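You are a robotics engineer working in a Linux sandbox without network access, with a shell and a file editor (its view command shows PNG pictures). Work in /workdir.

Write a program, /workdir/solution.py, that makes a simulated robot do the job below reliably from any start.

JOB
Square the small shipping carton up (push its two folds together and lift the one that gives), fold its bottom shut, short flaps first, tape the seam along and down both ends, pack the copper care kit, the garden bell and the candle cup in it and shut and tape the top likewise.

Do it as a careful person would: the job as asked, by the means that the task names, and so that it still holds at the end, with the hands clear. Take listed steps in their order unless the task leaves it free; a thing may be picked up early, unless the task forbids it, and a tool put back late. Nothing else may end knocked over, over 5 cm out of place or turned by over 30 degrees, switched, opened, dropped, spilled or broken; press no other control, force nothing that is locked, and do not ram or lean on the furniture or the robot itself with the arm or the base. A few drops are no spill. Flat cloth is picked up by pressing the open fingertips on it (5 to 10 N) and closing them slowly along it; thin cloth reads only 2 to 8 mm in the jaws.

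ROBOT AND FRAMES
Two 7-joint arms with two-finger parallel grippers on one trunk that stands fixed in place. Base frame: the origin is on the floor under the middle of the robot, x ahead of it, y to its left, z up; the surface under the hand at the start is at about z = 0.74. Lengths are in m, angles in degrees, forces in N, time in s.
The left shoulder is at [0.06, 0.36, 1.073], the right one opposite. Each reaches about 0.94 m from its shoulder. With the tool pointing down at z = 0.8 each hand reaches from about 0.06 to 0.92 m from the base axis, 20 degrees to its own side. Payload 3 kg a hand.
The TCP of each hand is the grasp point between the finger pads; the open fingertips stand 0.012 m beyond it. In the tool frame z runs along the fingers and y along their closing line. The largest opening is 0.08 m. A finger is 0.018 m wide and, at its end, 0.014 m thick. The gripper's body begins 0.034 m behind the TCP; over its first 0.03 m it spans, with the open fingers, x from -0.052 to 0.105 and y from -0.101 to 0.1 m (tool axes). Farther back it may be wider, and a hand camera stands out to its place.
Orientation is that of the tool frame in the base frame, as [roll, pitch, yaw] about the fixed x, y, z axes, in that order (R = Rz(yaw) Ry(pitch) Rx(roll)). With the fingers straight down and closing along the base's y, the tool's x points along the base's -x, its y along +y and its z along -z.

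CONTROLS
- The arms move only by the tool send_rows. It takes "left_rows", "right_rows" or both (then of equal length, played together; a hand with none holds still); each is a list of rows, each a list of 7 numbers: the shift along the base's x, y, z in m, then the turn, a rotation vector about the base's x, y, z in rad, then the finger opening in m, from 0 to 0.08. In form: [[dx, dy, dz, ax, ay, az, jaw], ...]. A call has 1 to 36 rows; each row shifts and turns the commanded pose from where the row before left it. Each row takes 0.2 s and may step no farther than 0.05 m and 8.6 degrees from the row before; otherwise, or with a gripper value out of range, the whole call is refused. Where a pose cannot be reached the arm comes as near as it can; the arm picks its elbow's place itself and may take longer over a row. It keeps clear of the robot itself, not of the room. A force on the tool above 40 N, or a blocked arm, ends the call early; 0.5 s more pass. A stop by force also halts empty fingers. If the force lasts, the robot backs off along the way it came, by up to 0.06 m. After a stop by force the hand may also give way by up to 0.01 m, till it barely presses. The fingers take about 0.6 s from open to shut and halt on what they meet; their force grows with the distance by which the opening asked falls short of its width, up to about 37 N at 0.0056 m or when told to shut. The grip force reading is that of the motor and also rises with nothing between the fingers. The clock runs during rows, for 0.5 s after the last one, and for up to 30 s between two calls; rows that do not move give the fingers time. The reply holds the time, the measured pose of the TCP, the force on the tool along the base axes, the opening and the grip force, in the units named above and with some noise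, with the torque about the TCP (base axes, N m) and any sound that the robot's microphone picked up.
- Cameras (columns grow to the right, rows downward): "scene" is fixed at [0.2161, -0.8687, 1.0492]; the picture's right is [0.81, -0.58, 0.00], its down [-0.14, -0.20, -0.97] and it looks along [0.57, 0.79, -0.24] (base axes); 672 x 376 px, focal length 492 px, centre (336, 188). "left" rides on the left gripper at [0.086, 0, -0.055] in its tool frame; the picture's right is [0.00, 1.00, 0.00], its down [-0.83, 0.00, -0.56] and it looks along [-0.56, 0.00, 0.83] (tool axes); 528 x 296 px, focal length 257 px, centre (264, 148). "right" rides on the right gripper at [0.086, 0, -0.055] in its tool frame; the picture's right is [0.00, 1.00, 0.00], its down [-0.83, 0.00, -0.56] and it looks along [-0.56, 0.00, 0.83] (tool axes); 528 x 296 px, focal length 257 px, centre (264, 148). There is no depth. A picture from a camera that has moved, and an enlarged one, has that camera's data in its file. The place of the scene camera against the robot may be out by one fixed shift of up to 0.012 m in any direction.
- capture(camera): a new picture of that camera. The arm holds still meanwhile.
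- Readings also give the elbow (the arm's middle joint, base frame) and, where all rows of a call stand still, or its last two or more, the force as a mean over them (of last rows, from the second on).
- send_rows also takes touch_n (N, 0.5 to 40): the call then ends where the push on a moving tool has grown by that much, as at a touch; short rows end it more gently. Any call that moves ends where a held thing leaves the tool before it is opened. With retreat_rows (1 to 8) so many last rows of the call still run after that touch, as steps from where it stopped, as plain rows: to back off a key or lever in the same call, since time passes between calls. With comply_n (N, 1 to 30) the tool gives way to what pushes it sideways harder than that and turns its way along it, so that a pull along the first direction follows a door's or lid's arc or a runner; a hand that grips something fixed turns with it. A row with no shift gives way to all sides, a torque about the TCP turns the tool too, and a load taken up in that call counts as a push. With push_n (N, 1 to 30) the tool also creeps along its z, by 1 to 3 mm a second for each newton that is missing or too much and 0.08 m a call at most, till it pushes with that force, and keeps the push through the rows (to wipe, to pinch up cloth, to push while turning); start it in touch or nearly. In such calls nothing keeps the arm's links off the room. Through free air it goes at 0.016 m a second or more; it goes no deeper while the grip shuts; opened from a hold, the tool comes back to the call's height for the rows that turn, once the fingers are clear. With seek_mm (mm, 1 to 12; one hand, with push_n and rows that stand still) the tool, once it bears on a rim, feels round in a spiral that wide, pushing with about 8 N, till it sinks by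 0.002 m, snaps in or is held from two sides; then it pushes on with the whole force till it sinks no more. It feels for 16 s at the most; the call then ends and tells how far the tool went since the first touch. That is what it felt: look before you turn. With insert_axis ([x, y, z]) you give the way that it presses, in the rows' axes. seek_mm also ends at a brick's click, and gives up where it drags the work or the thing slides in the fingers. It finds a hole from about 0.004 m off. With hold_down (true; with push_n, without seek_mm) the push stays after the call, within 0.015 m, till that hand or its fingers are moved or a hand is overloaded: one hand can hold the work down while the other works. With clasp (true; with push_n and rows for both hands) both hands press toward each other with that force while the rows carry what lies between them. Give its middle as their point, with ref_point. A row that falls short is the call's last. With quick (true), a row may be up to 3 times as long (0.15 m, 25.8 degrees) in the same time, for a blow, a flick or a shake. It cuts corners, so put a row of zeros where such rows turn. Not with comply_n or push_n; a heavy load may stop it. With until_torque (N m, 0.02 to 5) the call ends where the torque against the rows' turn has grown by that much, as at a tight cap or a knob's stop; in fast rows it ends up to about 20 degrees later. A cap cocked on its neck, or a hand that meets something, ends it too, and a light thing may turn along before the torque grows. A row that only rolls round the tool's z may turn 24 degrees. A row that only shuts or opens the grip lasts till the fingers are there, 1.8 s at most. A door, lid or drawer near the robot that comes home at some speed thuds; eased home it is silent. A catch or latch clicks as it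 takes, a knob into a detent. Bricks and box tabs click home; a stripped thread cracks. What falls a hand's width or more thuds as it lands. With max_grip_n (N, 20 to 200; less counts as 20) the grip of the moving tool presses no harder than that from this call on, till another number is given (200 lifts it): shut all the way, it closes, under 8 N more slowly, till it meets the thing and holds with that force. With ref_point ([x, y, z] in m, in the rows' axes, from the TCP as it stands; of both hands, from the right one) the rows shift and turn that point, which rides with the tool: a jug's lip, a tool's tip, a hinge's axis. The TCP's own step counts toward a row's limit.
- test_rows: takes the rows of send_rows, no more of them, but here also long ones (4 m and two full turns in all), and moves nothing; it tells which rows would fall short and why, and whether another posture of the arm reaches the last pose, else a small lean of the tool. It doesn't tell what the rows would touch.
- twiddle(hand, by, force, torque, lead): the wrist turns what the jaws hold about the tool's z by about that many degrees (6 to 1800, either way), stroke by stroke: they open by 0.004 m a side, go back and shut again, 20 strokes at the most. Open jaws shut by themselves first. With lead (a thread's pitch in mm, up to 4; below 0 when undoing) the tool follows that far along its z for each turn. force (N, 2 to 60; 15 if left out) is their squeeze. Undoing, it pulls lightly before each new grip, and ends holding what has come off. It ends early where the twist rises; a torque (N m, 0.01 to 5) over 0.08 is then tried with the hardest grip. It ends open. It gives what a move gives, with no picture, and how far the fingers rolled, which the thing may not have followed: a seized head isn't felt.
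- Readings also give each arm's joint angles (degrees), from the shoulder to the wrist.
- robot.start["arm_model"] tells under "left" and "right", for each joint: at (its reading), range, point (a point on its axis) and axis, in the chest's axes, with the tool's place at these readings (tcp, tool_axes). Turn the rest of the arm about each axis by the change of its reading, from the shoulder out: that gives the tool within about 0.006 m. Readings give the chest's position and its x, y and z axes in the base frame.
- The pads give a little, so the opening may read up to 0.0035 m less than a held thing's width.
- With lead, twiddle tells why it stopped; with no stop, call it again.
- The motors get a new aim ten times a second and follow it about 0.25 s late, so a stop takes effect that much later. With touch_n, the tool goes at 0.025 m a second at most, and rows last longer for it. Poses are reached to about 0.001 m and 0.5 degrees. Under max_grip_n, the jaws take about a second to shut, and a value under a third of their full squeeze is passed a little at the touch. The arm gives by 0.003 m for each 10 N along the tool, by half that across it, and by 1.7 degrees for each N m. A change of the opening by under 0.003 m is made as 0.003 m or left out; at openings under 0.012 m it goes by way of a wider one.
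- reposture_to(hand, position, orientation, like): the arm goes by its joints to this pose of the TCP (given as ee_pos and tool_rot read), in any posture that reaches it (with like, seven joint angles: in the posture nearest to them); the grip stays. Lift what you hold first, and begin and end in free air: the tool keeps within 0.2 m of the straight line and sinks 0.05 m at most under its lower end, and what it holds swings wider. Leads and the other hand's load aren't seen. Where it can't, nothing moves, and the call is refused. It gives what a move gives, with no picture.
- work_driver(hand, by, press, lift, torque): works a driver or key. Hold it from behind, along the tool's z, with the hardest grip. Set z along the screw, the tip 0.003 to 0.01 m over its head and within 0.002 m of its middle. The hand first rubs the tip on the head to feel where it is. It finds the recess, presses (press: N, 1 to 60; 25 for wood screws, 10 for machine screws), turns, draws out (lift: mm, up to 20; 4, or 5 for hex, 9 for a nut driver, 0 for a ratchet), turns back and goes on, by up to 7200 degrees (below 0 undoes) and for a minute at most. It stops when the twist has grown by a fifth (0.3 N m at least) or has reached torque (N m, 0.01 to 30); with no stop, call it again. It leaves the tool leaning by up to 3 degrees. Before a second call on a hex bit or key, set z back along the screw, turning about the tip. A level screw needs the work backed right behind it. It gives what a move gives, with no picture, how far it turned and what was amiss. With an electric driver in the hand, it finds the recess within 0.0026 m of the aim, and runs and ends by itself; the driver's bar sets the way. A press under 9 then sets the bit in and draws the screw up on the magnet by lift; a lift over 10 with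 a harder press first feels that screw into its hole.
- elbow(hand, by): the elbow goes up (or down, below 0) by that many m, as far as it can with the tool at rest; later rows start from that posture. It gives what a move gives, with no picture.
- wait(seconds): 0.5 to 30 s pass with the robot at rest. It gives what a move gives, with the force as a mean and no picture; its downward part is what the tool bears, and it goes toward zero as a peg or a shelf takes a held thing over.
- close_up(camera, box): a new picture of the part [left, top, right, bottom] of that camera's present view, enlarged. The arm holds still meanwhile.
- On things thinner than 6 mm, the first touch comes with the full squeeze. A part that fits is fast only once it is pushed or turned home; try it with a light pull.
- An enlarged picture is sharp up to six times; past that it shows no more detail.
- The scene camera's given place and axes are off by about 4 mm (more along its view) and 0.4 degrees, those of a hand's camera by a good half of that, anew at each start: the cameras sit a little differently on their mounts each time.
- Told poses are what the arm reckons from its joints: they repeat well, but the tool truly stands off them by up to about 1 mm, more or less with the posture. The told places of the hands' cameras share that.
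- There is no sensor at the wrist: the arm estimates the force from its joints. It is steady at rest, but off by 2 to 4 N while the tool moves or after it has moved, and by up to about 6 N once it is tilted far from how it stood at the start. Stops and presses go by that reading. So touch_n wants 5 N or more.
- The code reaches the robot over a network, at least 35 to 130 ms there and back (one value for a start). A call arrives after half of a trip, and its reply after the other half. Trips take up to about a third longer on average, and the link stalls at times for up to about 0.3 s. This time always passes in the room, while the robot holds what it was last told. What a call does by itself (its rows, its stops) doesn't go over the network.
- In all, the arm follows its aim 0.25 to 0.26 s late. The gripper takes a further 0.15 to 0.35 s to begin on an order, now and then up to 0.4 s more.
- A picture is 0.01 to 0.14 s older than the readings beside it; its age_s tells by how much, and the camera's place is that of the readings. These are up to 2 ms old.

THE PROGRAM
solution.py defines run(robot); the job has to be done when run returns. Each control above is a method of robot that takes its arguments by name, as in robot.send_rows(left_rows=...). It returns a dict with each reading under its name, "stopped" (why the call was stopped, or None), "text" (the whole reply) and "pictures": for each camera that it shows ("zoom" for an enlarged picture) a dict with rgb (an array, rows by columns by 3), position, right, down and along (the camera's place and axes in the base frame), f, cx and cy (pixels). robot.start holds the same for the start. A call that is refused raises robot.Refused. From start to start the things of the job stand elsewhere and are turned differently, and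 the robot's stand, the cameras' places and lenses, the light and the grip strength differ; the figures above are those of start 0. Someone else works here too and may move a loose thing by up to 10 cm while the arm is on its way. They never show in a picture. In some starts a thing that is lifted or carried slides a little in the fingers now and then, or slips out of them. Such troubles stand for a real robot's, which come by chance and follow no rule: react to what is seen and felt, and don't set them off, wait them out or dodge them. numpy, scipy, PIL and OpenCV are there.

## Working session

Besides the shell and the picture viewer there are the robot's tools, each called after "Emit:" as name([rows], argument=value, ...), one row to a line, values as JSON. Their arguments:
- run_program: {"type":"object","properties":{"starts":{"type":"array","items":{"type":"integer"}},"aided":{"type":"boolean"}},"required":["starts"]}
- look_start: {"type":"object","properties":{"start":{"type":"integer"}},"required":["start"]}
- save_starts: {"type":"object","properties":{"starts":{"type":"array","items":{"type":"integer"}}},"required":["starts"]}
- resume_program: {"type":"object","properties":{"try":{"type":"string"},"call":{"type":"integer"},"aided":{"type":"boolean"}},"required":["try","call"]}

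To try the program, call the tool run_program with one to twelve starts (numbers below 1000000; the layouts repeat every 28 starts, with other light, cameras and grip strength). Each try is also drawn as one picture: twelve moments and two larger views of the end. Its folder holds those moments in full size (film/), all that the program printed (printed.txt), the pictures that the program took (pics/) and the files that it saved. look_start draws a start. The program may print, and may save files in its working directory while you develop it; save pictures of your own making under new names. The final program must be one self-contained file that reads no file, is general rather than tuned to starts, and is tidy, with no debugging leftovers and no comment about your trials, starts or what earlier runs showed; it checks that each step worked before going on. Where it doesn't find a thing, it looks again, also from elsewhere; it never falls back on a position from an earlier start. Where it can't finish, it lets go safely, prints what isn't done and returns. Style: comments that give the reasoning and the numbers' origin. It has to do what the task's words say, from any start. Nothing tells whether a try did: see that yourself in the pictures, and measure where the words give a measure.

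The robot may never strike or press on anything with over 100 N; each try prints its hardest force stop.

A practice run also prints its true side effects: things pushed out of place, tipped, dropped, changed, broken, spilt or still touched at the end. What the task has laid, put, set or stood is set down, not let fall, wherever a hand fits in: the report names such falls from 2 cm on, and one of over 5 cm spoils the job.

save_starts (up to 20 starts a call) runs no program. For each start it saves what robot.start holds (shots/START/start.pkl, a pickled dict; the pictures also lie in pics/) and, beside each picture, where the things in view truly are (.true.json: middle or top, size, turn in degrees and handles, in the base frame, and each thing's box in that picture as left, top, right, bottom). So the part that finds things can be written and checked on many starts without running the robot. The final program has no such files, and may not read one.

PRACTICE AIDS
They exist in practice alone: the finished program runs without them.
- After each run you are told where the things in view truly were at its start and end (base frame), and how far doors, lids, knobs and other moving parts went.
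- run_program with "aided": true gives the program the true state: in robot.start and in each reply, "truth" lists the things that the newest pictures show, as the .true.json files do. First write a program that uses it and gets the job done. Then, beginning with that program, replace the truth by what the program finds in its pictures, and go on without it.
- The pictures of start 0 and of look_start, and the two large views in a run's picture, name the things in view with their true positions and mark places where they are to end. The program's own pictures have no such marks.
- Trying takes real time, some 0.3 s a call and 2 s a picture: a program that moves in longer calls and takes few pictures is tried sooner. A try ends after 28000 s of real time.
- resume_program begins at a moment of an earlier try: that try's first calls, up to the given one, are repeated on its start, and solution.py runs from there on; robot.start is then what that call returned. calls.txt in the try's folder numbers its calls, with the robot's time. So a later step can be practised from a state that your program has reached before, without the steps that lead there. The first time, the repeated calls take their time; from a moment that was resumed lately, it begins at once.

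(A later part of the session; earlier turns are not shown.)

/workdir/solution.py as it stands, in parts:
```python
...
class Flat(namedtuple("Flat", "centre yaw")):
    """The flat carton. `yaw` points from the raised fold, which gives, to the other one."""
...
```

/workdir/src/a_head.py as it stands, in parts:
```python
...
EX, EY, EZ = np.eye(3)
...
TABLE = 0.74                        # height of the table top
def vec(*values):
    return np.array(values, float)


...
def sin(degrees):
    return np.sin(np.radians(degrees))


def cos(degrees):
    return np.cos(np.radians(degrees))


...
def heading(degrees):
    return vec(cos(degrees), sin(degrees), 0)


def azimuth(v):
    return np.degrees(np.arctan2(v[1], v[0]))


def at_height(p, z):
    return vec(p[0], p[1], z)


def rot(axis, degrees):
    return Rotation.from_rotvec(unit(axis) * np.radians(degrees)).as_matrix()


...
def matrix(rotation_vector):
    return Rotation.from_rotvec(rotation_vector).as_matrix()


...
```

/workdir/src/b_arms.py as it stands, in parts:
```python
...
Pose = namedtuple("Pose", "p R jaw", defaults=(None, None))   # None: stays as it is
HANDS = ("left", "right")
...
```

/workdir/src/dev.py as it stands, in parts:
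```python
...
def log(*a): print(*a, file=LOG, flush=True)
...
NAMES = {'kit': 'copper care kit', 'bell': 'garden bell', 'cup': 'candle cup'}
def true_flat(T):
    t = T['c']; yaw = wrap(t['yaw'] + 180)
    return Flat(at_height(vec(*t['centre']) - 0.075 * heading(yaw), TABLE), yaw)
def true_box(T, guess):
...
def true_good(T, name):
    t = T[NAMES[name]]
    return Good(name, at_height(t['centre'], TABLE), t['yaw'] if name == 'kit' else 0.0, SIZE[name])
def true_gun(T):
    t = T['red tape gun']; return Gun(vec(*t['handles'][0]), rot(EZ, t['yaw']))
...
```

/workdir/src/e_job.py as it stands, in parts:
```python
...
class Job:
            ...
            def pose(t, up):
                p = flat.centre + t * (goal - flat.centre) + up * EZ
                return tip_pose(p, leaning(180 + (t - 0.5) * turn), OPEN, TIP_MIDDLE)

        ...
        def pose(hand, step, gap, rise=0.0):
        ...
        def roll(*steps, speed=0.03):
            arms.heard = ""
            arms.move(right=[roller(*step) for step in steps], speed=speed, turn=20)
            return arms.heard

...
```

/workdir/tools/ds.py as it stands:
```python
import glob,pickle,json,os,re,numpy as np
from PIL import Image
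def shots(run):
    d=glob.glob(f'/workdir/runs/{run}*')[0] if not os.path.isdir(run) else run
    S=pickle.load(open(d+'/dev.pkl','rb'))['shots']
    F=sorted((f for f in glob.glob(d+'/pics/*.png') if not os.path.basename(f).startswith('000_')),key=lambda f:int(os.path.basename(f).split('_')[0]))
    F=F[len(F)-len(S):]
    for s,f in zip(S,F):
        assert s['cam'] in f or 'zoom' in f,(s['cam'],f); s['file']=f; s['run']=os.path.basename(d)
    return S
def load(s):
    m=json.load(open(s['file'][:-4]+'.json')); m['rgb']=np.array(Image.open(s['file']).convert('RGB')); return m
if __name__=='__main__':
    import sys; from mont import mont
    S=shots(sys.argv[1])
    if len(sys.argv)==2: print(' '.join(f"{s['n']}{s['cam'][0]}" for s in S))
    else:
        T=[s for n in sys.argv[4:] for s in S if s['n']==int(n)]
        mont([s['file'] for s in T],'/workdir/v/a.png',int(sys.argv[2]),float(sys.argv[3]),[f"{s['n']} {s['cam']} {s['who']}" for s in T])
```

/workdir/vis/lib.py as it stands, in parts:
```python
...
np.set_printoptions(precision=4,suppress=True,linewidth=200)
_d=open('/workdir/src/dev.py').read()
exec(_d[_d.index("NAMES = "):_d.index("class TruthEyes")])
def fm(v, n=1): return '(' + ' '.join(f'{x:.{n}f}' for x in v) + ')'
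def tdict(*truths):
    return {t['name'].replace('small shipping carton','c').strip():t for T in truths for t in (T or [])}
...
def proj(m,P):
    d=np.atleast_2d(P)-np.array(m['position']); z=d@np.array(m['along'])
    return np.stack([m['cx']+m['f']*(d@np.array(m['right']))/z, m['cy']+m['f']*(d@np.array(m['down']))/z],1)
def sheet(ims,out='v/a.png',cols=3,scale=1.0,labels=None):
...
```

```bash
cd /workdir && cat > src/d_1_views.py <<'E'


# ---------------------------------------------------------------------------------------
# Pictures, and fitting a known shape to them
# ---------------------------------------------------------------------------------------
def ramp(x, low, high):
    return np.clip((x - low) / (high - low), 0, 1)


# Colours by two ratios that shade does not change: warm = log(R/B), green = log(G/sqrt(RB)),
# both 0 on the table. Measured (warm, green): floor and tissue box (0.15, 0), board
# (0.5 to 0.9, 0.05), copper (0.7, -0.05), tape (1.1, 0.2), the gun's red (1, -0.5), the
# kit's blue (-0.8, 0) and the cup's green (-0.1, 0.3). The limits lie between these.
COLOURS = {
    "brown": lambda warm, green: ramp(warm, 0.15, 0.4) * ramp(green, -0.3, -0.15),
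    "orange": lambda warm, green: ramp(warm, 0.6, 0.9) * ramp(green, 0.02, 0.12),
    "red": lambda warm, green: ramp(warm, 0.1, 0.3) * ramp(green, -0.1, -0.25),
    "red or orange": lambda warm, green: ramp(warm, 0.25, 0.6),
    "blue": lambda warm, green: ramp(warm, -0.2, -0.45),
    "green": lambda warm, green: ramp(warm, 0.45, 0.25) * ramp(green, 0.06, 0.16),
    "green or brown": lambda warm, green: np.maximum(ramp(warm, 0.15, 0.4), ramp(green, 0.06, 0.16)),
}


def block(low, high):
    """The corners of a block whose edges run along the axes."""
    return np.array([(x, y, z) for x in (low[0], high[0]) for y in (low[1], high[1])
                     for z in (low[2], high[2])], float)


def rings(*profile):
    """Points of a body of revolution about z, from (height, radius) pairs."""
    around = np.arange(0, 360, 10)
    return np.vstack([np.column_stack([r * cos(around), r * sin(around), np.full(len(around), z)])
                      for z, r in profile])


def sample(image, pixels):
    """Interpolated values at an array of (column, row); 0 outside the picture."""
    pixels = np.clip(pixels, -9, 9999).astype(np.float32)
    return cv2.remap(image, pixels[..., 0], pixels[..., 1], cv2.INTER_LINEAR)


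class View:
    """A hand camera's picture. A shape is a list of convex parts, each an array of points."""

    def __init__(self, hand, picture, pose, white, mount):
        self.hand, self.picture, self.mount = hand, picture, mount
        self.position = vec(*picture["position"])
        self.axes = np.array([picture[axis] for axis in ("right", "down", "along")], float)
        # The added 4 keeps the grain of black pixels from passing for colour.
        self.rgb = ((picture["rgb"] + 4.0) / white).astype(np.float32)
        red, green, blue = cv2.split(np.log(cv2.GaussianBlur(self.rgb, (0, 0), 0.7)))
        self.warm, self.green, self.light = red - blue, green - (red + blue) / 2, green
        self.masks = {}
        finger = np.vstack([block((-0.012, -0.002, -0.03), (0.012, 0.016, 0.014)),
                            block((-0.014, 0.004, -0.03), (0.014, 0.03, -0.015))]) + pose.jaw / 2 * EY
        self.free = 1 - self.draw([pose.p + finger * (1, side, 1) @ pose.R.T for side in (1, -1)])

    def mask(self, colour):
        if colour not in self.masks:
            self.masks[colour] = COLOURS[colour](self.warm, self.green).astype(np.float32)
        return self.masks[colour]

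    def in_camera(self, points, mount=None):
        """`mount` is how the camera sits off its told place: a turn and a shift."""
        mount = self.mount if mount is None else mount
        return ((points - self.position) @ self.axes.T - mount[3:]) @ matrix(mount[:3])

    def project(self, points, mount=None):
        local = self.in_camera(points, mount)
        flat = local[..., :2] / np.maximum(local[..., 2:], 0.005)
        # Pixel (0, 0) covers the picture's coordinates from 0 to 1.
        return self.picture["f"] * flat + (self.picture["cx"] - 0.5, self.picture["cy"] - 0.5)

    def faces(self, shape):
        return all(self.in_camera(part)[:, 2].min() > 0.015 for part in shape)

    def draw(self, shape):
        canvas = np.zeros(self.rgb.shape[:2], np.float32)
        for part in shape:
            corners = np.round(self.project(part) * 16).astype(np.int32)
            cv2.fillConvexPoly(canvas, cv2.convexHull(corners), 1, shift=4)
        return canvas

    def share(self, shape, colour):
        """How much of what is in sight of a shape has this colour."""
        area = self.draw(shape) * self.free
        return float((area * self.mask(colour)).sum() / max(area.sum(), 1))

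    def from_above(self, image, xs, ys, z):
        """The image as it falls on a level plane: a row for each x, a column for each y."""
        return sample(image, self.project(np.stack(np.meshgrid(xs, ys, z, indexing="ij"), -1)[:, :, 0]))

    def outline(self, shape):
        """Spots 3 pixels apart round the shape's outline, as far as it is in sight: the
        two points that each lies between, how far between, its pixel and its normal."""
        pixels = self.project(np.vstack(shape))
        ends, first = [], 0
        for part in shape:
            hull = cv2.convexHull(pixels[first:first + len(part)].astype(np.float32), returnPoints=False)
            ends.append(first + np.column_stack([hull, np.roll(hull, -1)]))
            first += len(part)
        ends = np.vstack(ends)
        sides = pixels[ends[:, 1]] - pixels[ends[:, 0]]
        reached = np.cumsum(np.linalg.norm(sides, axis=1) + 1e-9)
        way = np.arange(0, reached[-1], 3.0)
        side = np.searchsorted(reached, way)
        length = np.diff(reached, prepend=0)[side]
        between = (1 - (reached[side] - way) / length)[:, None]
        spots = pixels[ends[side, 0]] + between * sides[side]
        normals = sides[side, ::-1] * (1, -1) / length[:, None]
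        drawn = self.draw(shape)
        inner, outer = (spots - 2.5 * normals)[None], (spots + 2.5 * normals)[None]
        keep = ((sample(drawn * self.free, inner) > 0.9) & (sample((1 - drawn) * self.free, outer) > 0.9))[0]
        return ends[side][keep], between[keep], spots[keep], normals[keep]

    def edges(self, spots, normals, colour, reach):
        """How far along each normal the colour ends, in pixels; NaN where it does not."""
        steps = np.arange(-reach - 3, reach + 3.1, 0.5)
        pixels = spots[:, None] + steps[:, None] * normals[:, None]
        kernel = np.r_[0, np.ones(5), 0, -np.ones(5), 0].astype(np.float32)[None] / 5
        drop = cv2.filter2D(sample(self.mask(colour), pixels), -1, kernel)[:, 6:-6]
        best = np.argmax(drop - 0.2 * np.abs(steps[6:-6]) / reach, axis=1)
        rows = np.arange(len(spots))[:, None]
        window = rows, best[:, None] + np.arange(13)
        # To a fraction of a pixel: each colour across the edge is a blend of those on
        # its two sides, and the inner one's parts add up to the edge's place.
        colours = sample(self.rgb, pixels)[window]
        inner, outer = colours[:, :2].mean(axis=1)[:, None], colours[:, -2:].mean(axis=1)[:, None]
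        plane = np.cross(inner, outer)
        of_inner = np.maximum((np.cross(colours, outer) * plane).sum(axis=2), 0)
        of_outer = np.maximum((np.cross(inner, colours) * plane).sum(axis=2), 0)
        blend = (of_inner / (of_inner + of_outer + 1e-12))[:, 2:-2]
        found = (drop[rows[:, 0], best] > 0.4) & (sample(self.free, pixels)[window].min(axis=1) > 0.9)
        return np.where(found, steps[best + 6] + 0.5 * (blend.sum(axis=1) - 4.5), np.nan)


def overlap(views, shape, colour):
    """Pixels of the shape that have the colour, less those that have not."""
    return sum(float((view.draw(shape) * view.free * (2 * view.mask(colour) - 1)).sum()) for view in views)


def climb(score, start, strides):
    """Raise a score by steps along one parameter at a time, halving them four times."""
    best, top = vec(*start), score(start)
    for scale in (1, 0.5, 0.25, 0.125, 0.0625):
        for _ in range(8):
            before = top
            for step in np.diag(strides)[np.nonzero(strides)] * scale:
                for trial in (best + step, best - step):
                    value = score(trial)
                    if value > top:
                        best, top = trial, value
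                        break
            if top == before:
                break
    return best


def fit(views, shapes, start, spread, mounts=None):
    """Move the outlines of shapes(parameters), a dict by colour, onto the pictures' edges.
    `spread` is how far each parameter may be expected to be off its start. With
    mounts(parameters), a dict by hand, the cameras' mounts are fitted too.
    Returns the parameters and the share of the outline that has met an edge."""
    start, spread = vec(*start), vec(*spread)

    def mount(view, x):
        return mounts(x)[view.hand] if mounts else view.mount

    def misses(x):
        points = {colour: np.vstack(shape) for colour, shape in shapes(x).items()}
        parts = []
        for view, colour, ends, between, goals, normals in matches:
            a, b = view.project(points[colour], mount(view, x))[ends.T]
            parts.append(((a + between * (b - a) - goals) * normals).sum(axis=1))
        return np.concatenate(parts)

    x = start
    for reach in (9, 5, 3, 2):
        matches, total = [], 0
        for view in views:
            view.mount = mount(view, x)
            for colour, shape in shapes(x).items():
                ends, between, spots, normals = view.outline(shape)
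                if len(spots) and view.faces(shape):
                    total += len(spots)
                    offsets = view.edges(spots, normals, colour, reach)
                    goals, found = spots + offsets[:, None] * normals, np.isfinite(offsets)
                    matches.append((view, colour, ends[found], between[found], goals[found], normals[found]))
        if total < 12:
            return x, 0.0
        for _ in range(3):
            miss = misses(x)
            slope = np.column_stack([(misses(x + step) - miss) * 1000 for step in np.diag(spread) / 1000])
            # Edges of other things count the less the farther off they are. Neighbouring
            # spots err alike, so each is only trusted to about 2 pixels.
            weighted = slope.T / (1 + (miss / (0.35 * reach)) ** 2) / 2 ** 2
            x = x - spread * np.linalg.solve(weighted @ slope + np.eye(len(x)),
                                             weighted @ miss + (x - start) / spread)
    return x, float((np.abs(misses(x)) < 1.5).sum() / total)
E
python3 - <<'E'
import re
s=open('/workdir/src/c_things.py').read()
print(s[:200])
E
cat > src/c_things.py <<'E'


# ---------------------------------------------------------------------------------------
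# The things of the job (sizes measured on them)
# ---------------------------------------------------------------------------------------
BOARD = 0.0036           # thickness of the corrugated board
HALF_LONG = 0.1118       # middle of the box to the middle of a short wall
HALF_SHORT = 0.0768      # middle of the box to the middle of a long wall
WALL = 0.111             # height of the walls
FLAP = 0.075             # hinge to free edge
FLAT_SHEAR = -88.0       # the flat carton is a tube that is sheared this far


def block(low, high):
    """The corners of a block whose edges run along the axes."""
    return np.array([(x, y, z) for x in (low[0], high[0]) for y in (low[1], high[1])
                     for z in (low[2], high[2])], float)


def rings(*profile):
    """Points of a body of revolution about z, from (height, radius) pairs."""
    around = np.arange(0, 360, 10)
    return np.vstack([np.column_stack([r * cos(around), r * sin(around), np.full(len(around), z)])
                      for z, r in profile])


class Box(namedtuple("Box", "stance centre yaw shear flaps", defaults=(0.0, (0.0,) * 4))):
    """The carton. `stance` is "lying" (on a long wall), "inverted" (on its top flaps) or
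    "upright". `centre` is the point of the table under its middle, `yaw` the direction
    of the long walls and `shear` how far the short walls lean that way. On the flat
    carton, yaw thus points from the raised fold, which gives, to the other one.
    `flaps` holds how far the upper flaps are bent inward: the short ones at +along and
    -along, then the long ones at +across and -across."""

    @property
    def along(self):
        return heading(self.yaw)

    @property
    def across(self):
        return heading(self.yaw + 90)

    @property
    def hinge(self):
        """Height over the table of the upper long flaps' hinges."""
        return FLAP + WALL + 0.0005 if self.stance == "inverted" else WALL + 0.002

    def point(self, along, across, up):
        """A point in the box's own directions; `up` counts from the long flaps' hinges."""
        return self.centre + along * self.along + across * self.across + (self.hinge + up) * EZ

    def shape(self):
        """Convex parts: the four upper flaps, the walls as one, and straight lower flaps."""
        long, short = HALF_LONG - BOARD / 2, HALF_SHORT - BOARD / 2     # inside
        if self.stance == "lying":
            wide, axis = EZ, -self.across
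            middle = self.centre + (BOARD + short * cos(self.shear)) * EZ
        else:
            wide, axis, middle = self.across, EZ, self.point(0, 0, -WALL / 2)
        slanted = wide * cos(self.shear) + self.along * sin(self.shear)
        square = self.along * cos(self.shear) - wide * sin(self.shear)
        # Of each wall: the middle of its inside, its direction, its outward normal and
        # its half length. The short flaps are hinged one board lower than the long ones.
        sides = [(middle + s * long * self.along, slanted, s * square, short, BOARD) for s in (1, -1)]
        sides += [(middle + s * short * slanted, self.along, s * wide, long, 0.0) for s in (1, -1)]
        upper, walls, lower = [], [], []
        for (inside, direction, out, half, lowered), angle in zip(sides, self.flaps):
            centre = inside + out * BOARD / 2
            panel = block((-half, -BOARD / 2, -WALL / 2), (half, BOARD / 2, WALL / 2))
            flap = block((0.002 - half, -BOARD / 2, 0), (half - 0.002, BOARD / 2, FLAP))
            bent = [direction, out * cos(angle) + axis * sin(angle), axis * cos(angle) - out * sin(angle)]
            hinge = (WALL / 2 + 0.0005 - lowered) * axis
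            walls.append(centre + panel @ [direction, out, axis])
            upper.append(centre + hinge + flap @ bent)
            lower.append(centre - hinge + flap @ [direction, out, -axis])
        return upper + [np.vstack(walls)] + ([] if self.stance == "upright" else lower)


SIZE = {"kit": (0.092, 0.050, 0.032), "bell": (0.053, 0.053, 0.051), "cup": (0.049, 0.049, 0.038)}
GOOD_SHAPE = {
    "kit": [block((-0.046, -0.025, 0), (0.046, 0.025, 0.032))],
    "bell": [rings((0, 0.0265), (0.002, 0.0265), (0.011, 0.0222)),
             rings((0.011, 0.0222), (0.026, 0.0205), (0.033, 0.017), (0.038, 0.0105), (0.041, 0.003))],
    "cup": [rings((0, 0.022), (0.038, 0.0245))]}


class Good(namedtuple("Good", "name centre yaw tipped", defaults=(0.0, False))):
    """A thing to be packed; `centre` is the point of the table under its middle. Tipped,
    the kit lies on a long side and the round ones lie with their axis along `yaw`."""

    @property
    def tilt(self):
        return rot(EX if self.name == "kit" else EY, 90 * self.tipped)

    @property
    def size(self):
        return np.abs(self.tilt @ SIZE[self.name])

    @property
    def round(self):
        return self.name != "kit" and not self.tipped

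    def shape(self):
        R = rot(EZ, self.yaw) @ self.tilt
        return [self.centre + self.size[2] / 2 * EZ + (part - SIZE[self.name][2] / 2 * EZ) @ R.T
                for part in GOOD_SHAPE[self.name]]


GUN_HEIGHT = 0.029                      # of the gun's origin, as it lies
ROLL_AT, ROLL_RADIUS = vec(0.132, 0.028, 0), 0.053
ROLLER_AT = vec(0.2368, -0.0324, 0)     # the pressure roller, 12 mm in radius
HANDLE = block((-0.06, -0.011, -0.019), (0.07, 0.011, 0.019))
ROLL = ROLL_AT + rings((-0.024, ROLL_RADIUS), (0.024, ROLL_RADIUS))
HUB = ROLL_AT + rings((0.024, 0.031), (0.026, 0.031))


class Gun(namedtuple("Gun", "p R")):
    """The tape gun's frame: origin in the middle of the handle, x toward the nose, z along
    the axis of the roll (up as it lies on the table)."""

    def place(self, points):
        return self.p + points @ self.R.T
E
python3 - <<'E'
s=open('/workdir/src/d_1_views.py').read()
a=s.index('def block(low'); b=s.index('def sample(')
open('/workdir/src/d_1_views.py','w').write(s[:a]+s[b:])
s=open('/workdir/src/dev.py').read()
s=s.replace("return Flat(at_height(vec(*t['centre']) - 0.075 * heading(yaw), TABLE), yaw)","return Box('lying', at_height(vec(*t['centre']) - 0.075 * heading(yaw), TABLE), yaw, FLAT_SHEAR)")
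s=s.replace("t['yaw'] if name == 'kit' else 0.0, SIZE[name])","t['yaw'] if name == 'kit' else 0.0)")
open('/workdir/src/dev.py','w').write(s)
E
cat >> vis/lib.py <<'E'
def white_of(m):
    rgb=m['rgb']+4.0; xs,ys=np.meshgrid(np.arange(0.6,0.87,0.01),np.arange(-0.6,0.26,0.01)); p=proj(m,np.column_stack([xs.ravel(),ys.ravel(),np.full(xs.size,0.74)])).astype(int)
    p=p[(p[:,0]>=0)&(p[:,0]<528)&(p[:,1]>=0)&(p[:,1]<210)]; c=rgb[p[:,1],p[:,0]]; c=c[np.log(c[:,0]/c[:,2])<0.5]
    return np.median(c/c[:,1:2],0)*np.median(c[:,1])
class Run:
    def __init__(s,run,white=None):
        s.S={x['n']:x for x in ds.shots(run)}; s.mount={h:np.zeros(6) for h in HANDS}
        s.white=white or {h:white_of(ds.load(next(x for x in s.S.values() if x['cam']==h))) for h in HANDS if any(x['cam']==h for x in s.S.values())}
    def view(s,n):
        x=s.S[n]; h=x['cam']; return View(h,ds.load(x),Pose(*x['poses'][h]),s.white[h],s.mount[h])
    def views(s,*ns): return [s.view(n) for n in ns]
    def T(s,*ns): return tdict(*[s.S[n]['truth'] for n in ns])
def overlay(v,shapes,k=2,crop=None,wire=False):
    im=cv2.resize(v.picture['rgb'],None,fx=k,fy=k,interpolation=cv2.INTER_CUBIC)
    P=lambda p:(int(round(((p[0]+0.5)*k-0.5)*16)),int(round(((p[1]+0.5)*k-0.5)*16)))
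    allp=[]
    for colour,shape in shapes.items():
        e,b,sp,n=v.outline(shape)
        if not len(sp): continue
        o=v.edges(sp,n,colour,2); allp.append(sp)
        for p,x in zip(sp,o): cv2.circle(im,P(p),12,(0,255,0) if abs(x)<1.5 else (255,0,255),-1,cv2.LINE_AA,4)
        if wire:
            for part in shape: cv2.polylines(im,[np.array([P(p) for p in cv2.convexHull(v.project(part).astype(np.float32))[:,0]])],True,(0,255,255),1,cv2.LINE_AA,4)
    if crop is None:
        for c in cv2.findContours((cv2.resize(v.free,None,fx=k,fy=k)<0.5).astype(np.uint8),cv2.RETR_LIST,cv2.CHAIN_APPROX_SIMPLE)[0]: cv2.polylines(im,[c],True,(0,0,255),1)
    elif allp:
        a=np.vstack(allp); c=(a.min(0)+a.max(0))/2*k; w,h=crop; x=int(np.clip(c[0]-w/2,0,im.shape[1]-w)); y=int(np.clip(c[1]-h/2,0,im.shape[0]-h)); im=im[y:y+h,x:x+w]
    return im
E
cat > vis/t1.py <<'E'
exec(open('/workdir/vis/lib.py').read())
r=Run('067_start22'); print(r.white)
t=true_flat(r.T(56,60)); print(t)
def shapes(x): return {'brown':t._replace(centre=vec(x[0],x[1],TABLE),yaw=x[2]).shape()}
ims=[]
for n in (47,51,52,54,56,60,62,66,67):
    v=r.view(n); t0=time.time(); x,q=fit([v],shapes,(*t.centre[:2],t.yaw),(0.02,0.02,5)); print(n,fm((x[:2]-t.centre[:2])*1000),round(x[2],2),round(q,2),round(time.time()-t0,2)); ims.append(overlay(v,shapes(x),1.0*1+0) if 0 else overlay(v,shapes(x),1))
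sheet(ims,cols=3)
E
python3 vis/t1.py
```

```text
# ---------------------------------------------------------------------------------------
# The things of the job (sizes measured on them)
# ----------------------------------------------------------
{'left': array([153.284 , 157.    , 130.8333]), 'right': array([132.812 , 128.    ,  99.2464])}
Box(stance='lying', centre=array([ 0.6861, -0.0859,  0.74  ]), yaw=87.0, shear=-88.0, flaps=(0.0, 0.0, 0.0, 0.0))
47 (3.6 2.1) 86.6 0.98 0.02
51 (-4.3 0.2) 86.58 0.96 0.01
52 (3.0 5.5) 86.56 0.98 0.01
54 (-1.8 2.2) 86.48 0.61 0.02
56 (-1.9 2.5) 86.79 0.81 0.02
60 (3.0 1.4) 86.71 0.97 0.02
62 (-1.3 4.4) 87.06 0.88 0.02
66 (0.7 3.3) 86.77 0.73 0.01
67 (-2.9 3.6) 87.19 0.53 0.01
```

View /workdir/v/a.png

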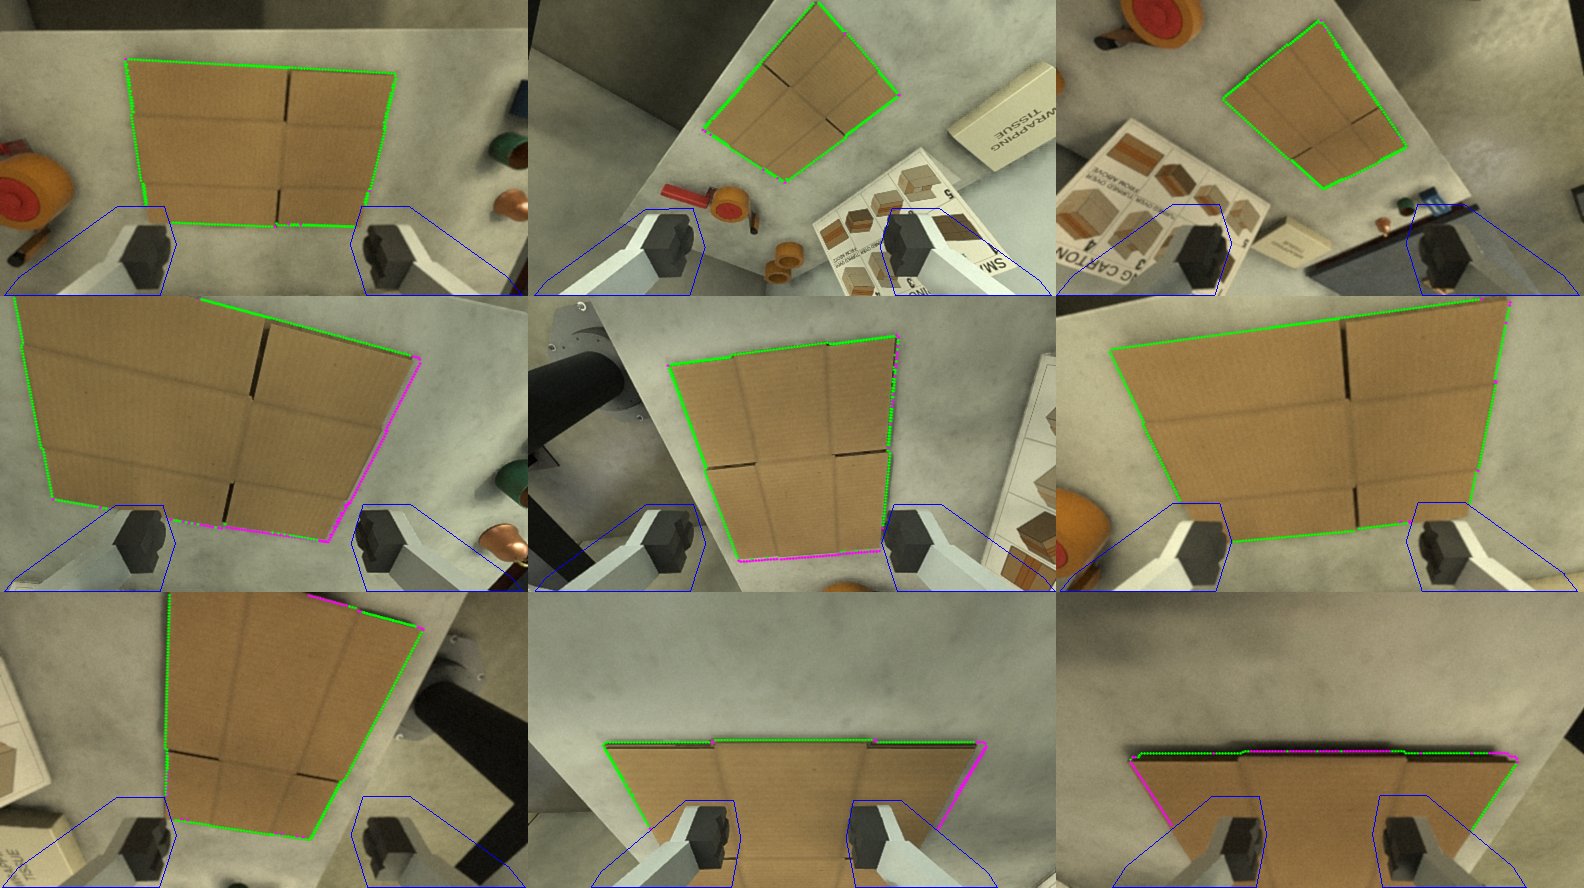

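```bash
cd /workdir && cat > vis/t2.py <<'E'
exec(open('/workdir/vis/lib.py').read())
def calib(r,ns,t,extra=False):
    V=r.views(*ns)
    def shapes(x):
        b=t._replace(centre=vec(x[0],x[1],TABLE),yaw=x[2]); S=b.shape()
        if extra: S=[b.centre+((p-b.centre)@rot(EZ,b.yaw)*(1+x[15],1+x[16],1)+x[17]*EZ)@rot(EZ,b.yaw).T for p in S]
        return {'brown':S}
    mounts=lambda x:{'left':x[3:9],'right':x[9:15]}
    sp=[0.02,0.02,5]+([0.005]*3+[0.0025]*3)*2+([0.02,0.02,0.005] if extra else [])
    x,q=fit(V,shapes,[*t.centre[:2],t.yaw]+[0]*(len(sp)-3),sp,mounts)
    return x,q,V,shapes
if __name__=='__main__':
  for run in ('067_start22','067_start17','051'):
    r=Run(run); ns=[n for n,s in r.S.items() if 'calibrate' in s['who'] and s['cam']!='scene']; t=true_flat(r.T(*ns)); print(run,ns,t.centre,t.yaw)
    more=[n for n,s in r.S.items() if s['who'].startswith('square') and s['cam']!='scene']
    for N,e in ((ns,False),(ns,True),(ns+more,False),(ns+more,True)):
        x,q,V,shapes=calib(r,N,t,e); print(' ',len(N),fm((x[:2]-t.centre[:2])*1000),round(x[2],2),'q',round(q,2),*[fm(np.degrees(m[:3]),2)+fm(m[3:]*1000) for m in (x[3:9],x[9:15])],fm(x[15:]*1000))
E
python3 vis/t2.py
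```

```text
067_start22 [51, 52, 54, 56, 60, 62] [ 0.6861 -0.0859  0.74  ] 87.0
  6 (-0.2 0.8) 87.05 q 0.95 (-0.07 0.22 -0.26)(0.7 2.4 -2.8) (0.36 -0.01 -0.31)(-0.4 -1.1 -0.7) ()
  6 (0.2 0.8) 87.03 q 0.97 (-0.08 0.23 -0.28)(0.9 1.6 -2.0) (0.36 0.05 -0.26)(-1.1 -1.9 0.1) (-1.2 5.2 -1.7)
  8 (-0.3 0.7) 87.02 q 0.93 (-0.15 0.14 -0.26)(1.2 1.7 -2.6) (0.34 0.05 -0.23)(-1.0 -1.3 -0.5) ()
  8 (0.1 0.7) 87.02 q 0.94 (-0.15 0.14 -0.28)(1.5 1.4 -1.9) (0.35 0.12 -0.18)(-1.7 -1.7 0.2) (-2.7 3.8 -1.2)
067_start17 [40, 41, 43, 45, 49, 51] [ 0.6794 -0.189   0.74  ] 88.0
  6 (0.3 -0.6) 87.93 q 0.97 (-0.04 -0.00 -0.18)(0.3 -0.2 7.3) (0.02 0.19 -0.04)(0.7 -0.8 1.7) ()
  6 (0.6 -0.9) 87.87 q 0.97 (-0.13 0.00 -0.10)(0.6 0.2 3.9) (-0.07 0.22 0.04)(0.2 -0.5 -1.9) (4.0 10.0 1.5)
  8 (0.1 -0.6) 87.81 q 0.94 (-0.06 -0.04 -0.08)(0.5 -0.3 7.3) (-0.03 0.21 0.09)(0.5 -1.2 1.7) ()
  8 (0.5 -0.7) 87.79 q 0.95 (-0.13 -0.05 -0.05)(1.0 0.5 4.2) (-0.13 0.24 0.13)(-0.0 -0.7 -1.6) (1.8 8.0 2.0)
051 [40, 41, 43, 45, 48, 50] [ 0.6796 -0.187   0.74  ] 92.0
  6 (0.4 0.2) 92.24 q 0.88 (0.08 0.05 -0.35)(-0.9 1.7 -1.3) (0.18 0.05 -0.28)(0.8 -0.4 1.3) ()
  6 (0.5 -0.0) 92.29 q 0.94 (0.04 0.16 -0.35)(-1.2 -0.1 -1.6) (0.17 0.13 -0.26)(-0.1 -1.9 0.6) (5.5 14.8 -3.2)
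  8 (0.2 0.3) 92.2 q 0.87 (0.05 -0.02 -0.24)(-0.4 1.4 -1.0) (0.15 0.10 -0.19)(0.4 -0.6 1.3) ()
  8 (0.4 0.3) 92.22 q 0.91 (0.00 0.08 -0.27)(-0.7 0.4 -1.6) (0.07 0.14 -0.17)(-0.1 -1.9 0.6) (0.5 10.1 -1.4)
```

```bash
cd /workdir && cat > vis/t3.py <<'E'
exec(open('/workdir/vis/lib.py').read())
def project(self, points, mount=None):
    mount = self.mount if mount is None else mount
    local = self.in_camera(points, mount[:6]); flat = local[..., :2] / np.maximum(local[..., 2:], 0.005)
    r2=np.minimum((flat**2).sum(-1,keepdims=True),2)
    return self.picture["f"]*(1+mount[6]+mount[7]*r2) * flat + (self.picture["cx"] - 0.5+mount[8], self.picture["cy"] - 0.5+mount[9])
View.project=project
_ic=View.in_camera
View.in_camera=lambda s,p,m=None:_ic(s,p,(s.mount if m is None else m)[:6])
for run in ('067_start22','067_start17','051'):
    r=Run(run); r.mount={h:np.zeros(10) for h in HANDS}; ns=[n for n,s in r.S.items() if ('calibrate' in s['who'] or s['who'].startswith('square')) and s['cam']!='scene']; t=true_flat(r.T(*ns)); print(run)
    for f,k,c,ex in ((0,0,0,0),(0.02,0,0,0),(0.02,0.02,0,0),(0.02,0,0,1),(0.02,0.02,3,1)):
        V=r.views(*ns)
        def shapes(x):
            b=t._replace(centre=vec(x[0],x[1],TABLE),yaw=x[2],shear=-88+x[26]); S=b.shape()
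            return {'brown':[b.centre+((p-b.centre)@rot(EZ,b.yaw)*(1+x[23],1+x[24],1)+x[25]*EZ)@rot(EZ,b.yaw).T for p in S]}
        sp=np.maximum([0.02,0.02,5]+([0.005]*3+[0.0025]*3+[f,k,c,c])*2+[0.02*ex,0.02*ex,0.005*ex,2*ex],1e-7)
        x,q=fit(V,shapes,[*t.centre[:2],t.yaw]+[0]*(len(sp)-3),sp,lambda x:{'left':x[3:13],'right':x[13:23]})
        res=[]
        for v in V:
            e,b,s,n=v.outline(shapes(x)['brown']); o=v.edges(s,n,'brown',3); res.append(np.nanmean(np.abs(o)))
        print(' ',fm((x[:2]-t.centre[:2])*1000),'q',round(q,2),*[fm(np.degrees(m[:3]),2)+fm(m[3:8]*1000)+fm(m[8:]) for m in (x[3:13],x[13:23])],fm(x[23:26]*1000),round(x[26],1),fm(res,2))
E
python3 vis/t3.py
```

```text
067_start22
  (-0.3 0.7) q 0.93 (-0.15 0.14 -0.26)(1.2 1.7 -2.6 -0.0 -0.0)(-0.0 -0.0) (0.34 0.05 -0.23)(-1.0 -1.3 -0.5 -0.0 -0.0)(-0.0 0.0) (-0.0 0.0 -0.0) -0.0 (0.39 0.42 0.59 0.49 0.48 0.55 0.53 1.34)
  (-0.3 0.7) q 0.92 (-0.15 0.14 -0.25)(1.2 1.8 -2.0 -2.3 -0.0)(-0.0 -0.0) (0.35 0.06 -0.21)(-1.1 -1.3 -0.1 -1.5 -0.0)(-0.0 0.0) (-0.0 0.0 -0.0) -0.0 (0.40 0.39 0.56 0.50 0.49 0.55 0.53 1.33)
  (-0.1 0.4) q 0.94 (-0.17 0.15 -0.16)(1.4 1.9 -0.1 -1.9 -16.1)(0.0 0.0) (0.36 0.03 -0.20)(-1.0 -1.2 1.9 -3.3 -12.3)(-0.0 0.0) (-0.0 0.0 0.0) -0.0 (0.38 0.41 0.40 0.48 0.40 0.53 0.53 1.29)
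  (0.1 0.6) q 0.94 (-0.10 0.12 -0.17)(1.8 1.8 -2.2 -0.2 -0.0)(0.0 0.0) (0.30 0.08 -0.11)(-1.4 -2.2 1.0 -3.5 -0.0)(-0.0 0.0) (-1.8 5.2 -0.6) -0.4 (0.38 0.40 0.42 0.48 0.47 0.50 0.58 1.24)
  (0.1 0.4) q 0.94 (-0.14 0.29 -0.13)(1.7 2.2 -1.6 -0.2 -11.5)(0.8 0.0) (0.26 -0.02 -0.12)(-1.2 -1.7 1.6 -4.2 -10.0)(-0.4 0.2) (-1.3 4.4 0.2) -0.3 (0.34 0.37 0.39 0.45 0.35 0.44 0.54 1.28)
067_start17
  (0.1 -0.6) q 0.94 (-0.06 -0.04 -0.08)(0.5 -0.3 7.3 0.0 -0.0)(-0.0 0.0) (-0.03 0.21 0.09)(0.5 -1.2 1.7 0.0 -0.0)(-0.0 0.0) (-0.0 0.0 0.0) 0.0 (0.37 0.32 0.49 0.55 0.42 0.45 0.52 0.97)
  (0.1 -0.6) q 0.94 (-0.07 -0.08 -0.08)(0.8 -0.3 6.2 4.7 -0.0)(-0.0 0.0) (-0.04 0.20 0.09)(0.6 -1.3 1.2 1.8 -0.0)(-0.0 0.0) (-0.0 0.0 0.0) 0.0 (0.38 0.31 0.49 0.54 0.41 0.43 0.56 0.99)
  (0.2 -0.7) q 0.95 (-0.08 -0.07 0.01)(0.9 -0.3 7.2 4.4 -7.7)(0.0 0.0) (-0.07 0.17 0.12)(0.7 -1.4 2.3 2.2 -10.2)(-0.0 0.0) (-0.0 0.0 0.0) 0.0 (0.40 0.33 0.43 0.52 0.36 0.41 0.53 1.00)
  (0.5 -0.7) q 0.95 (-0.12 -0.05 -0.04)(1.0 0.6 3.9 1.3 -0.0)(0.0 -0.0) (-0.13 0.23 0.13)(-0.0 -0.7 -1.2 -1.0 -0.0)(-0.0 -0.0) (1.6 7.9 2.1) -0.1 (0.36 0.35 0.45 0.50 0.37 0.40 0.75 1.18)
  (0.5 -0.8) q 0.95 (-0.03 0.08 -0.01)(0.8 0.9 3.5 0.2 -5.3)(0.6 -0.6) (-0.00 0.16 0.12)(0.1 -0.6 -1.6 -0.3 -8.1)(-0.5 -1.0) (3.4 9.0 3.1) -0.0 (0.34 0.34 0.40 0.46 0.31 0.33 0.55 0.99)
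051
  (0.2 0.3) q 0.87 (0.05 -0.02 -0.24)(-0.4 1.4 -1.0 0.0 -0.0)(-0.0 0.0) (0.15 0.10 -0.19)(0.4 -0.6 1.3 0.0 -0.0)(-0.0 0.0) (-0.0 0.0 -0.0) -0.0 (0.52 0.47 0.67 0.80 0.68 0.61 0.65 0.99)
  (0.2 0.3) q 0.87 (0.05 -0.01 -0.24)(-0.4 1.4 -1.1 0.5 -0.0)(-0.0 0.0) (0.16 0.08 -0.18)(0.6 -0.7 0.8 1.9 -0.0)(-0.0 0.0) (-0.0 0.0 -0.0) -0.0 (0.52 0.51 0.69 0.81 0.66 0.59 0.64 1.00)
  (0.4 -0.1) q 0.9 (0.00 0.05 -0.10)(-0.4 1.5 1.1 1.9 -21.3)(0.0 0.0) (0.13 0.01 -0.20)(0.9 -0.8 1.8 2.2 -8.7)(-0.0 0.0) (-0.0 0.0 0.0) 0.0 (0.53 0.54 0.47 0.70 0.60 0.52 0.58 1.07)
  (0.4 0.3) q 0.91 (0.02 0.08 -0.24)(-0.6 0.5 -1.9 1.8 -0.0)(-0.0 -0.0) (0.05 0.15 -0.16)(-0.2 -2.1 1.2 -1.4 0.0)(-0.0 0.0) (0.4 10.1 -1.2) -0.2 (0.50 0.41 0.56 0.58 0.52 0.61 0.68 1.05)
  (0.5 0.0) q 0.92 (-0.06 0.21 -0.18)(-0.8 0.9 -0.7 0.1 -15.6)(0.5 0.0) (-0.00 0.04 -0.19)(0.2 -1.2 -0.0 -0.6 -0.8)(-0.2 0.4) (1.5 8.9 -0.2) 0.1 (0.46 0.40 0.49 0.56 0.52 0.51 0.64 1.02)
```

```bash
cd /workdir && sed -i 's/hinge = (WALL \/ 2 + 0.0005 - lowered)/hinge = (WALL \/ 2 + 0.001 - lowered)/' src/c_things.py && cat >> vis/lib.py <<'E'
def calibrated(run,src=None):
    r=Run(src or run); ns=[n for n,s in r.S.items() if 'calibrate' in s['who'] and s['cam']!='scene']; t=true_flat(r.T(*ns))
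    x,q=fit(r.views(*ns),lambda x:{'brown':t._replace(centre=vec(x[0],x[1],TABLE),yaw=x[2]).shape()},[*t.centre[:2],t.yaw]+[0]*12,[0.02,0.02,5]+([0.005]*3+[0.002,0.002,0.003])*2,lambda x:{'left':x[3:9],'right':x[9:15]})
    R=Run(run,r.white); R.mount={'left':x[3:9],'right':x[9:15]}; return R
E
cat > vis/t4.py <<'E'
exec(open('/workdir/vis/lib.py').read())
ims=[]
for run,src in (('067_start22',None),('066','051')):
    r=calibrated(run,src)
    ns=[n for n,s in r.S.items() if s['who'].startswith('take_gun') and s['cam']=='right' and 'red tape gun' in r.T(n)][:2]
    g=true_gun(r.T(*ns)); print(run,ns,g.p,azimuth(g.R[:,0]))
    V=r.views(*ns)
    def shapes(x):
        G=Gun(g.p+vec(x[0],x[1],0),rot(EZ,x[2])@g.R); c=x[8]
        H=np.vstack([block((x[3],-x[5],-x[6]+c),(x[4],x[5],x[6]-c)),block((x[3],-x[5]+c,-x[6]),(x[4],x[5]-c,x[6]))])+x[7]*EZ
        at=vec(x[9],x[10],0)
        roll=at+rings((x[11],x[13]),(x[12],x[13])); hub=at+rings((x[15],x[14]))
        return {'red':[G.place(H),G.place(hub)],'red or orange':[G.place(H),G.place(roll)]}
    x0=[0,0,0,-0.06,0.07,0.011,0.019,0,0.003,0.132,0.028,-0.024,0.024,0.053,0.031,0.025]
    x,q=fit(V,shapes,x0,[0.0003,0.0003,0.5]+[0.004]*13); x,q=fit(V,shapes,x,[0.0003,0.0003,0.5]+[0.004]*13); print(fm(x*1000),q)
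    ims+=[overlay(v,shapes(x),2,(700,560),True) for v in V]
sheet(ims,cols=2)
E
python3 vis/t4.py
```

```text
067_start22 [137, 139] [ 0.612 -0.493  0.769] 10.999999999999998
(-0.2 0.8 604.3 -57.8 68.8 10.5 17.3 0.7 5.1 129.6 26.8 -23.7 27.0 53.0 37.1 25.7) 0.8942731277533039
066 [123, 125] [ 0.689 -0.639  0.769] -15.000000000000002
(0.1 0.4 -118.5 -57.6 68.3 10.3 17.4 0.5 4.2 129.4 27.1 -23.5 26.9 52.7 37.1 25.5) 0.8558823529411764
```

View /workdir/v/a.png

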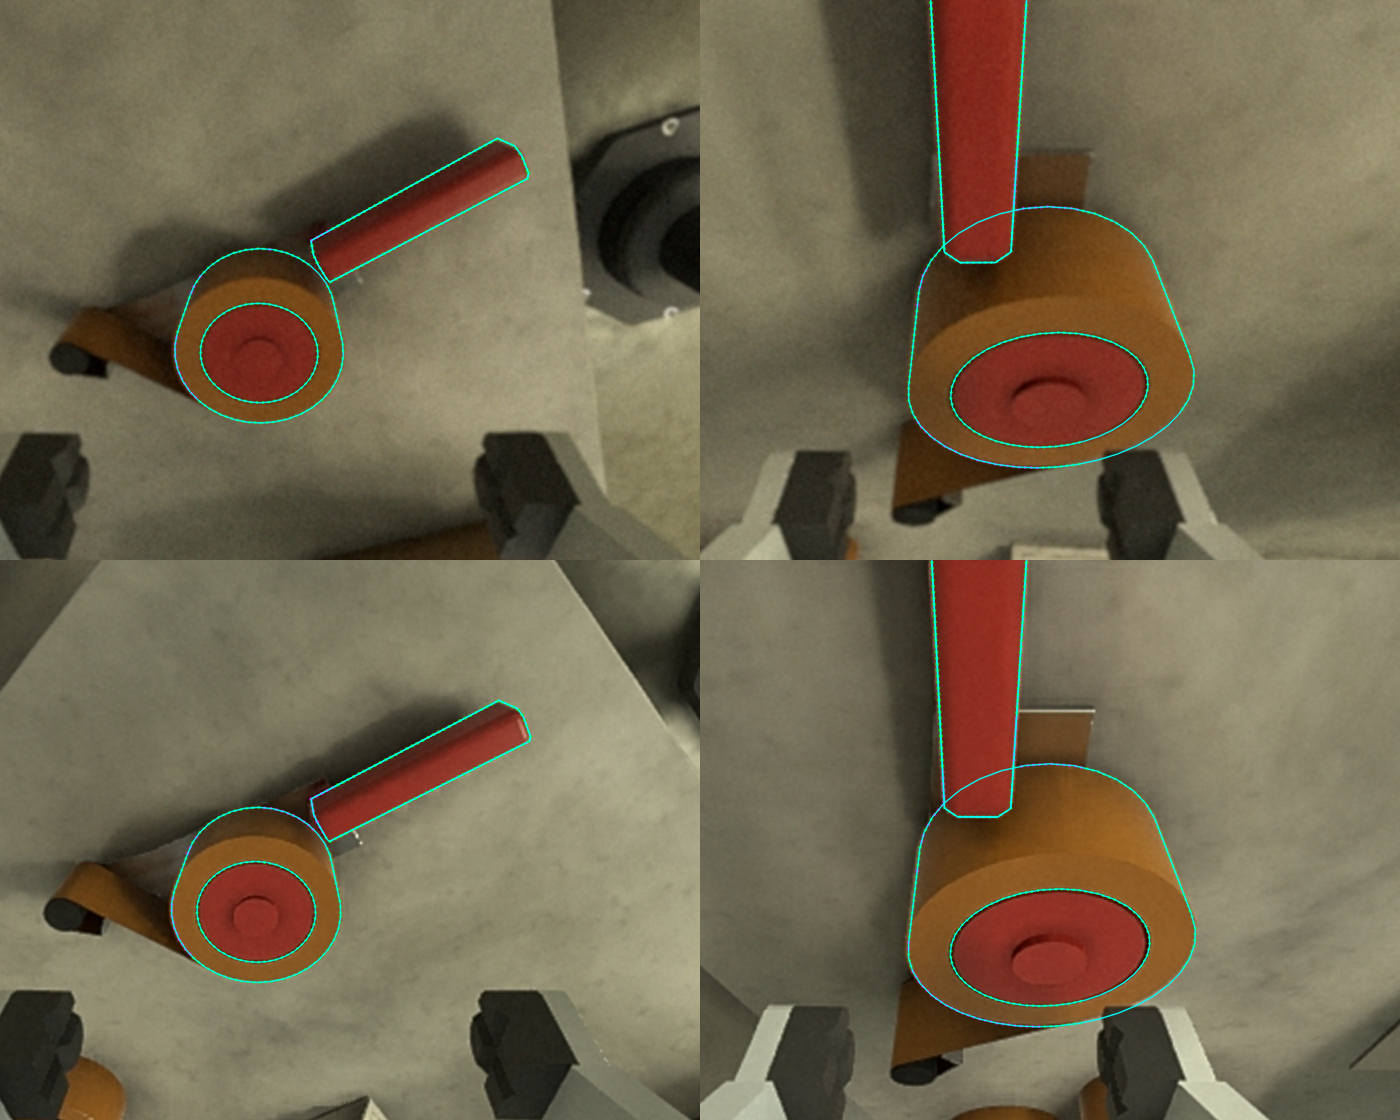

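```bash
cd /workdir && python3 - <<'E'
s=open('/workdir/src/c_things.py').read()
a=s.index('ROLL_AT, ROLL_RADIUS'); b=s.index('class Gun')
s=s[:a]+'''ROLL_AT, ROLL_RADIUS = vec(0.1295, 0.027, 0), 0.053
ROLLER_AT = vec(0.2368, -0.0324, 0)     # the pressure roller, 12 mm in radius
HANDLE = np.vstack([block((-0.058, -y, -z), (0.0685, y, z)) for y, z in ((0.0105, 0.0135), (0.006, 0.018))])
ROLL = ROLL_AT + rings((-0.0235, ROLL_RADIUS), (0.027, ROLL_RADIUS))
HUB = ROLL_AT + rings((0.0257, 0.037))


'''+s[b:]
open('/workdir/src/c_things.py','w').write(s)
E
cat > vis/t5.py <<'E'
exec(open('/workdir/vis/lib.py').read())
ims=[]; COL={'kit':'blue','bell':'brown','cup':'green or brown'}
for run,src in (('067_start22',None),('066','051')):
    r=calibrated(run,src)
    for name in SIZE:
        ns=[n for n,s in r.S.items() if s['step'].startswith('12') and s['cam']=='left' and (s['who'].startswith('take') or s['who'].startswith('look_at_goods')) and NAMES[name] in r.T(n)]
        g=true_good(r.T(ns[0]),name); ns=[n for n in ns if np.allclose(true_good(r.T(n),name).centre,g.centre)]; V=r.views(*ns)
        def shapes(x):
            if name=='kit': S=[block((-x[2],-x[3],0),(x[2],x[3],x[4]))@rot(EZ,g.yaw+x[5]*1000).T]
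            if name=='cup': S=[rings((0,x[2]),(x[4],x[3]))]
            if name=='bell': S=[rings((0,x[2]),(0.002,x[2]),(0.011,x[3])),rings((0.011,x[3]),(0.024,x[4]),(0.032,x[5]),(0.038,x[6]),(x[7],0.003))]
            return {COL[name]:[g.centre+vec(x[0],x[1],0)+p for p in S]}
        x0=[0,0]+{'kit':[0.046,0.025,0.032,0],'cup':[0.022,0.0245,0.038],'bell':[0.0265,0.0222,0.021,0.0175,0.0105,0.041]}[name]
        x,q=fit(V,shapes,x0,[0.003]*len(x0)); print(run,name,ns,fm(x*1000),round(q,2))
        big=sorted(V,key=lambda v:np.linalg.norm(v.position-g.centre))
        ims+=[overlay(v,shapes(x),3,(390,390)) for v in big[:2]]
sheet(ims,cols=4)
E
python3 vis/t5.py
```

```text
067_start22 kit [200, 202] (-0.4 0.8 44.7 24.5 33.6 0.2) 0.98
067_start22 bell [200, 202, 215, 217] (-0.5 0.9 26.1 22.1 20.6 16.0 11.0 41.0) 0.96
067_start22 cup [200, 202, 215, 217, 231, 233] (-1.0 0.7 21.8 23.0 38.3) 0.92
066 kit [186, 188] (-0.1 0.6 45.0 24.6 32.5 0.6) 0.98
066 bell [186, 188, 201, 203] (-0.2 0.9 26.4 24.2 20.0 16.2 10.5 41.0) 0.97
066 cup [186, 188, 201, 203, 216, 218] (0.2 1.0 22.8 23.0 38.0) 0.86
```

View /workdir/v/a.png

```text
read_image /workdir/v/a.png failed: ret.returncode=1, ret.stderr=b'convert: the picture is 6336x2664 pixels; each side may be at most 4096\n'
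```

```bash
cd /workdir && sed -i 's/    elif allp:/    else:\n        allp=allp or [v.project(np.vstack(next(iter(shapes.values()))))]/' vis/lib.py && python3 vis/t5.py >/dev/null
```

```text
(no output)
```

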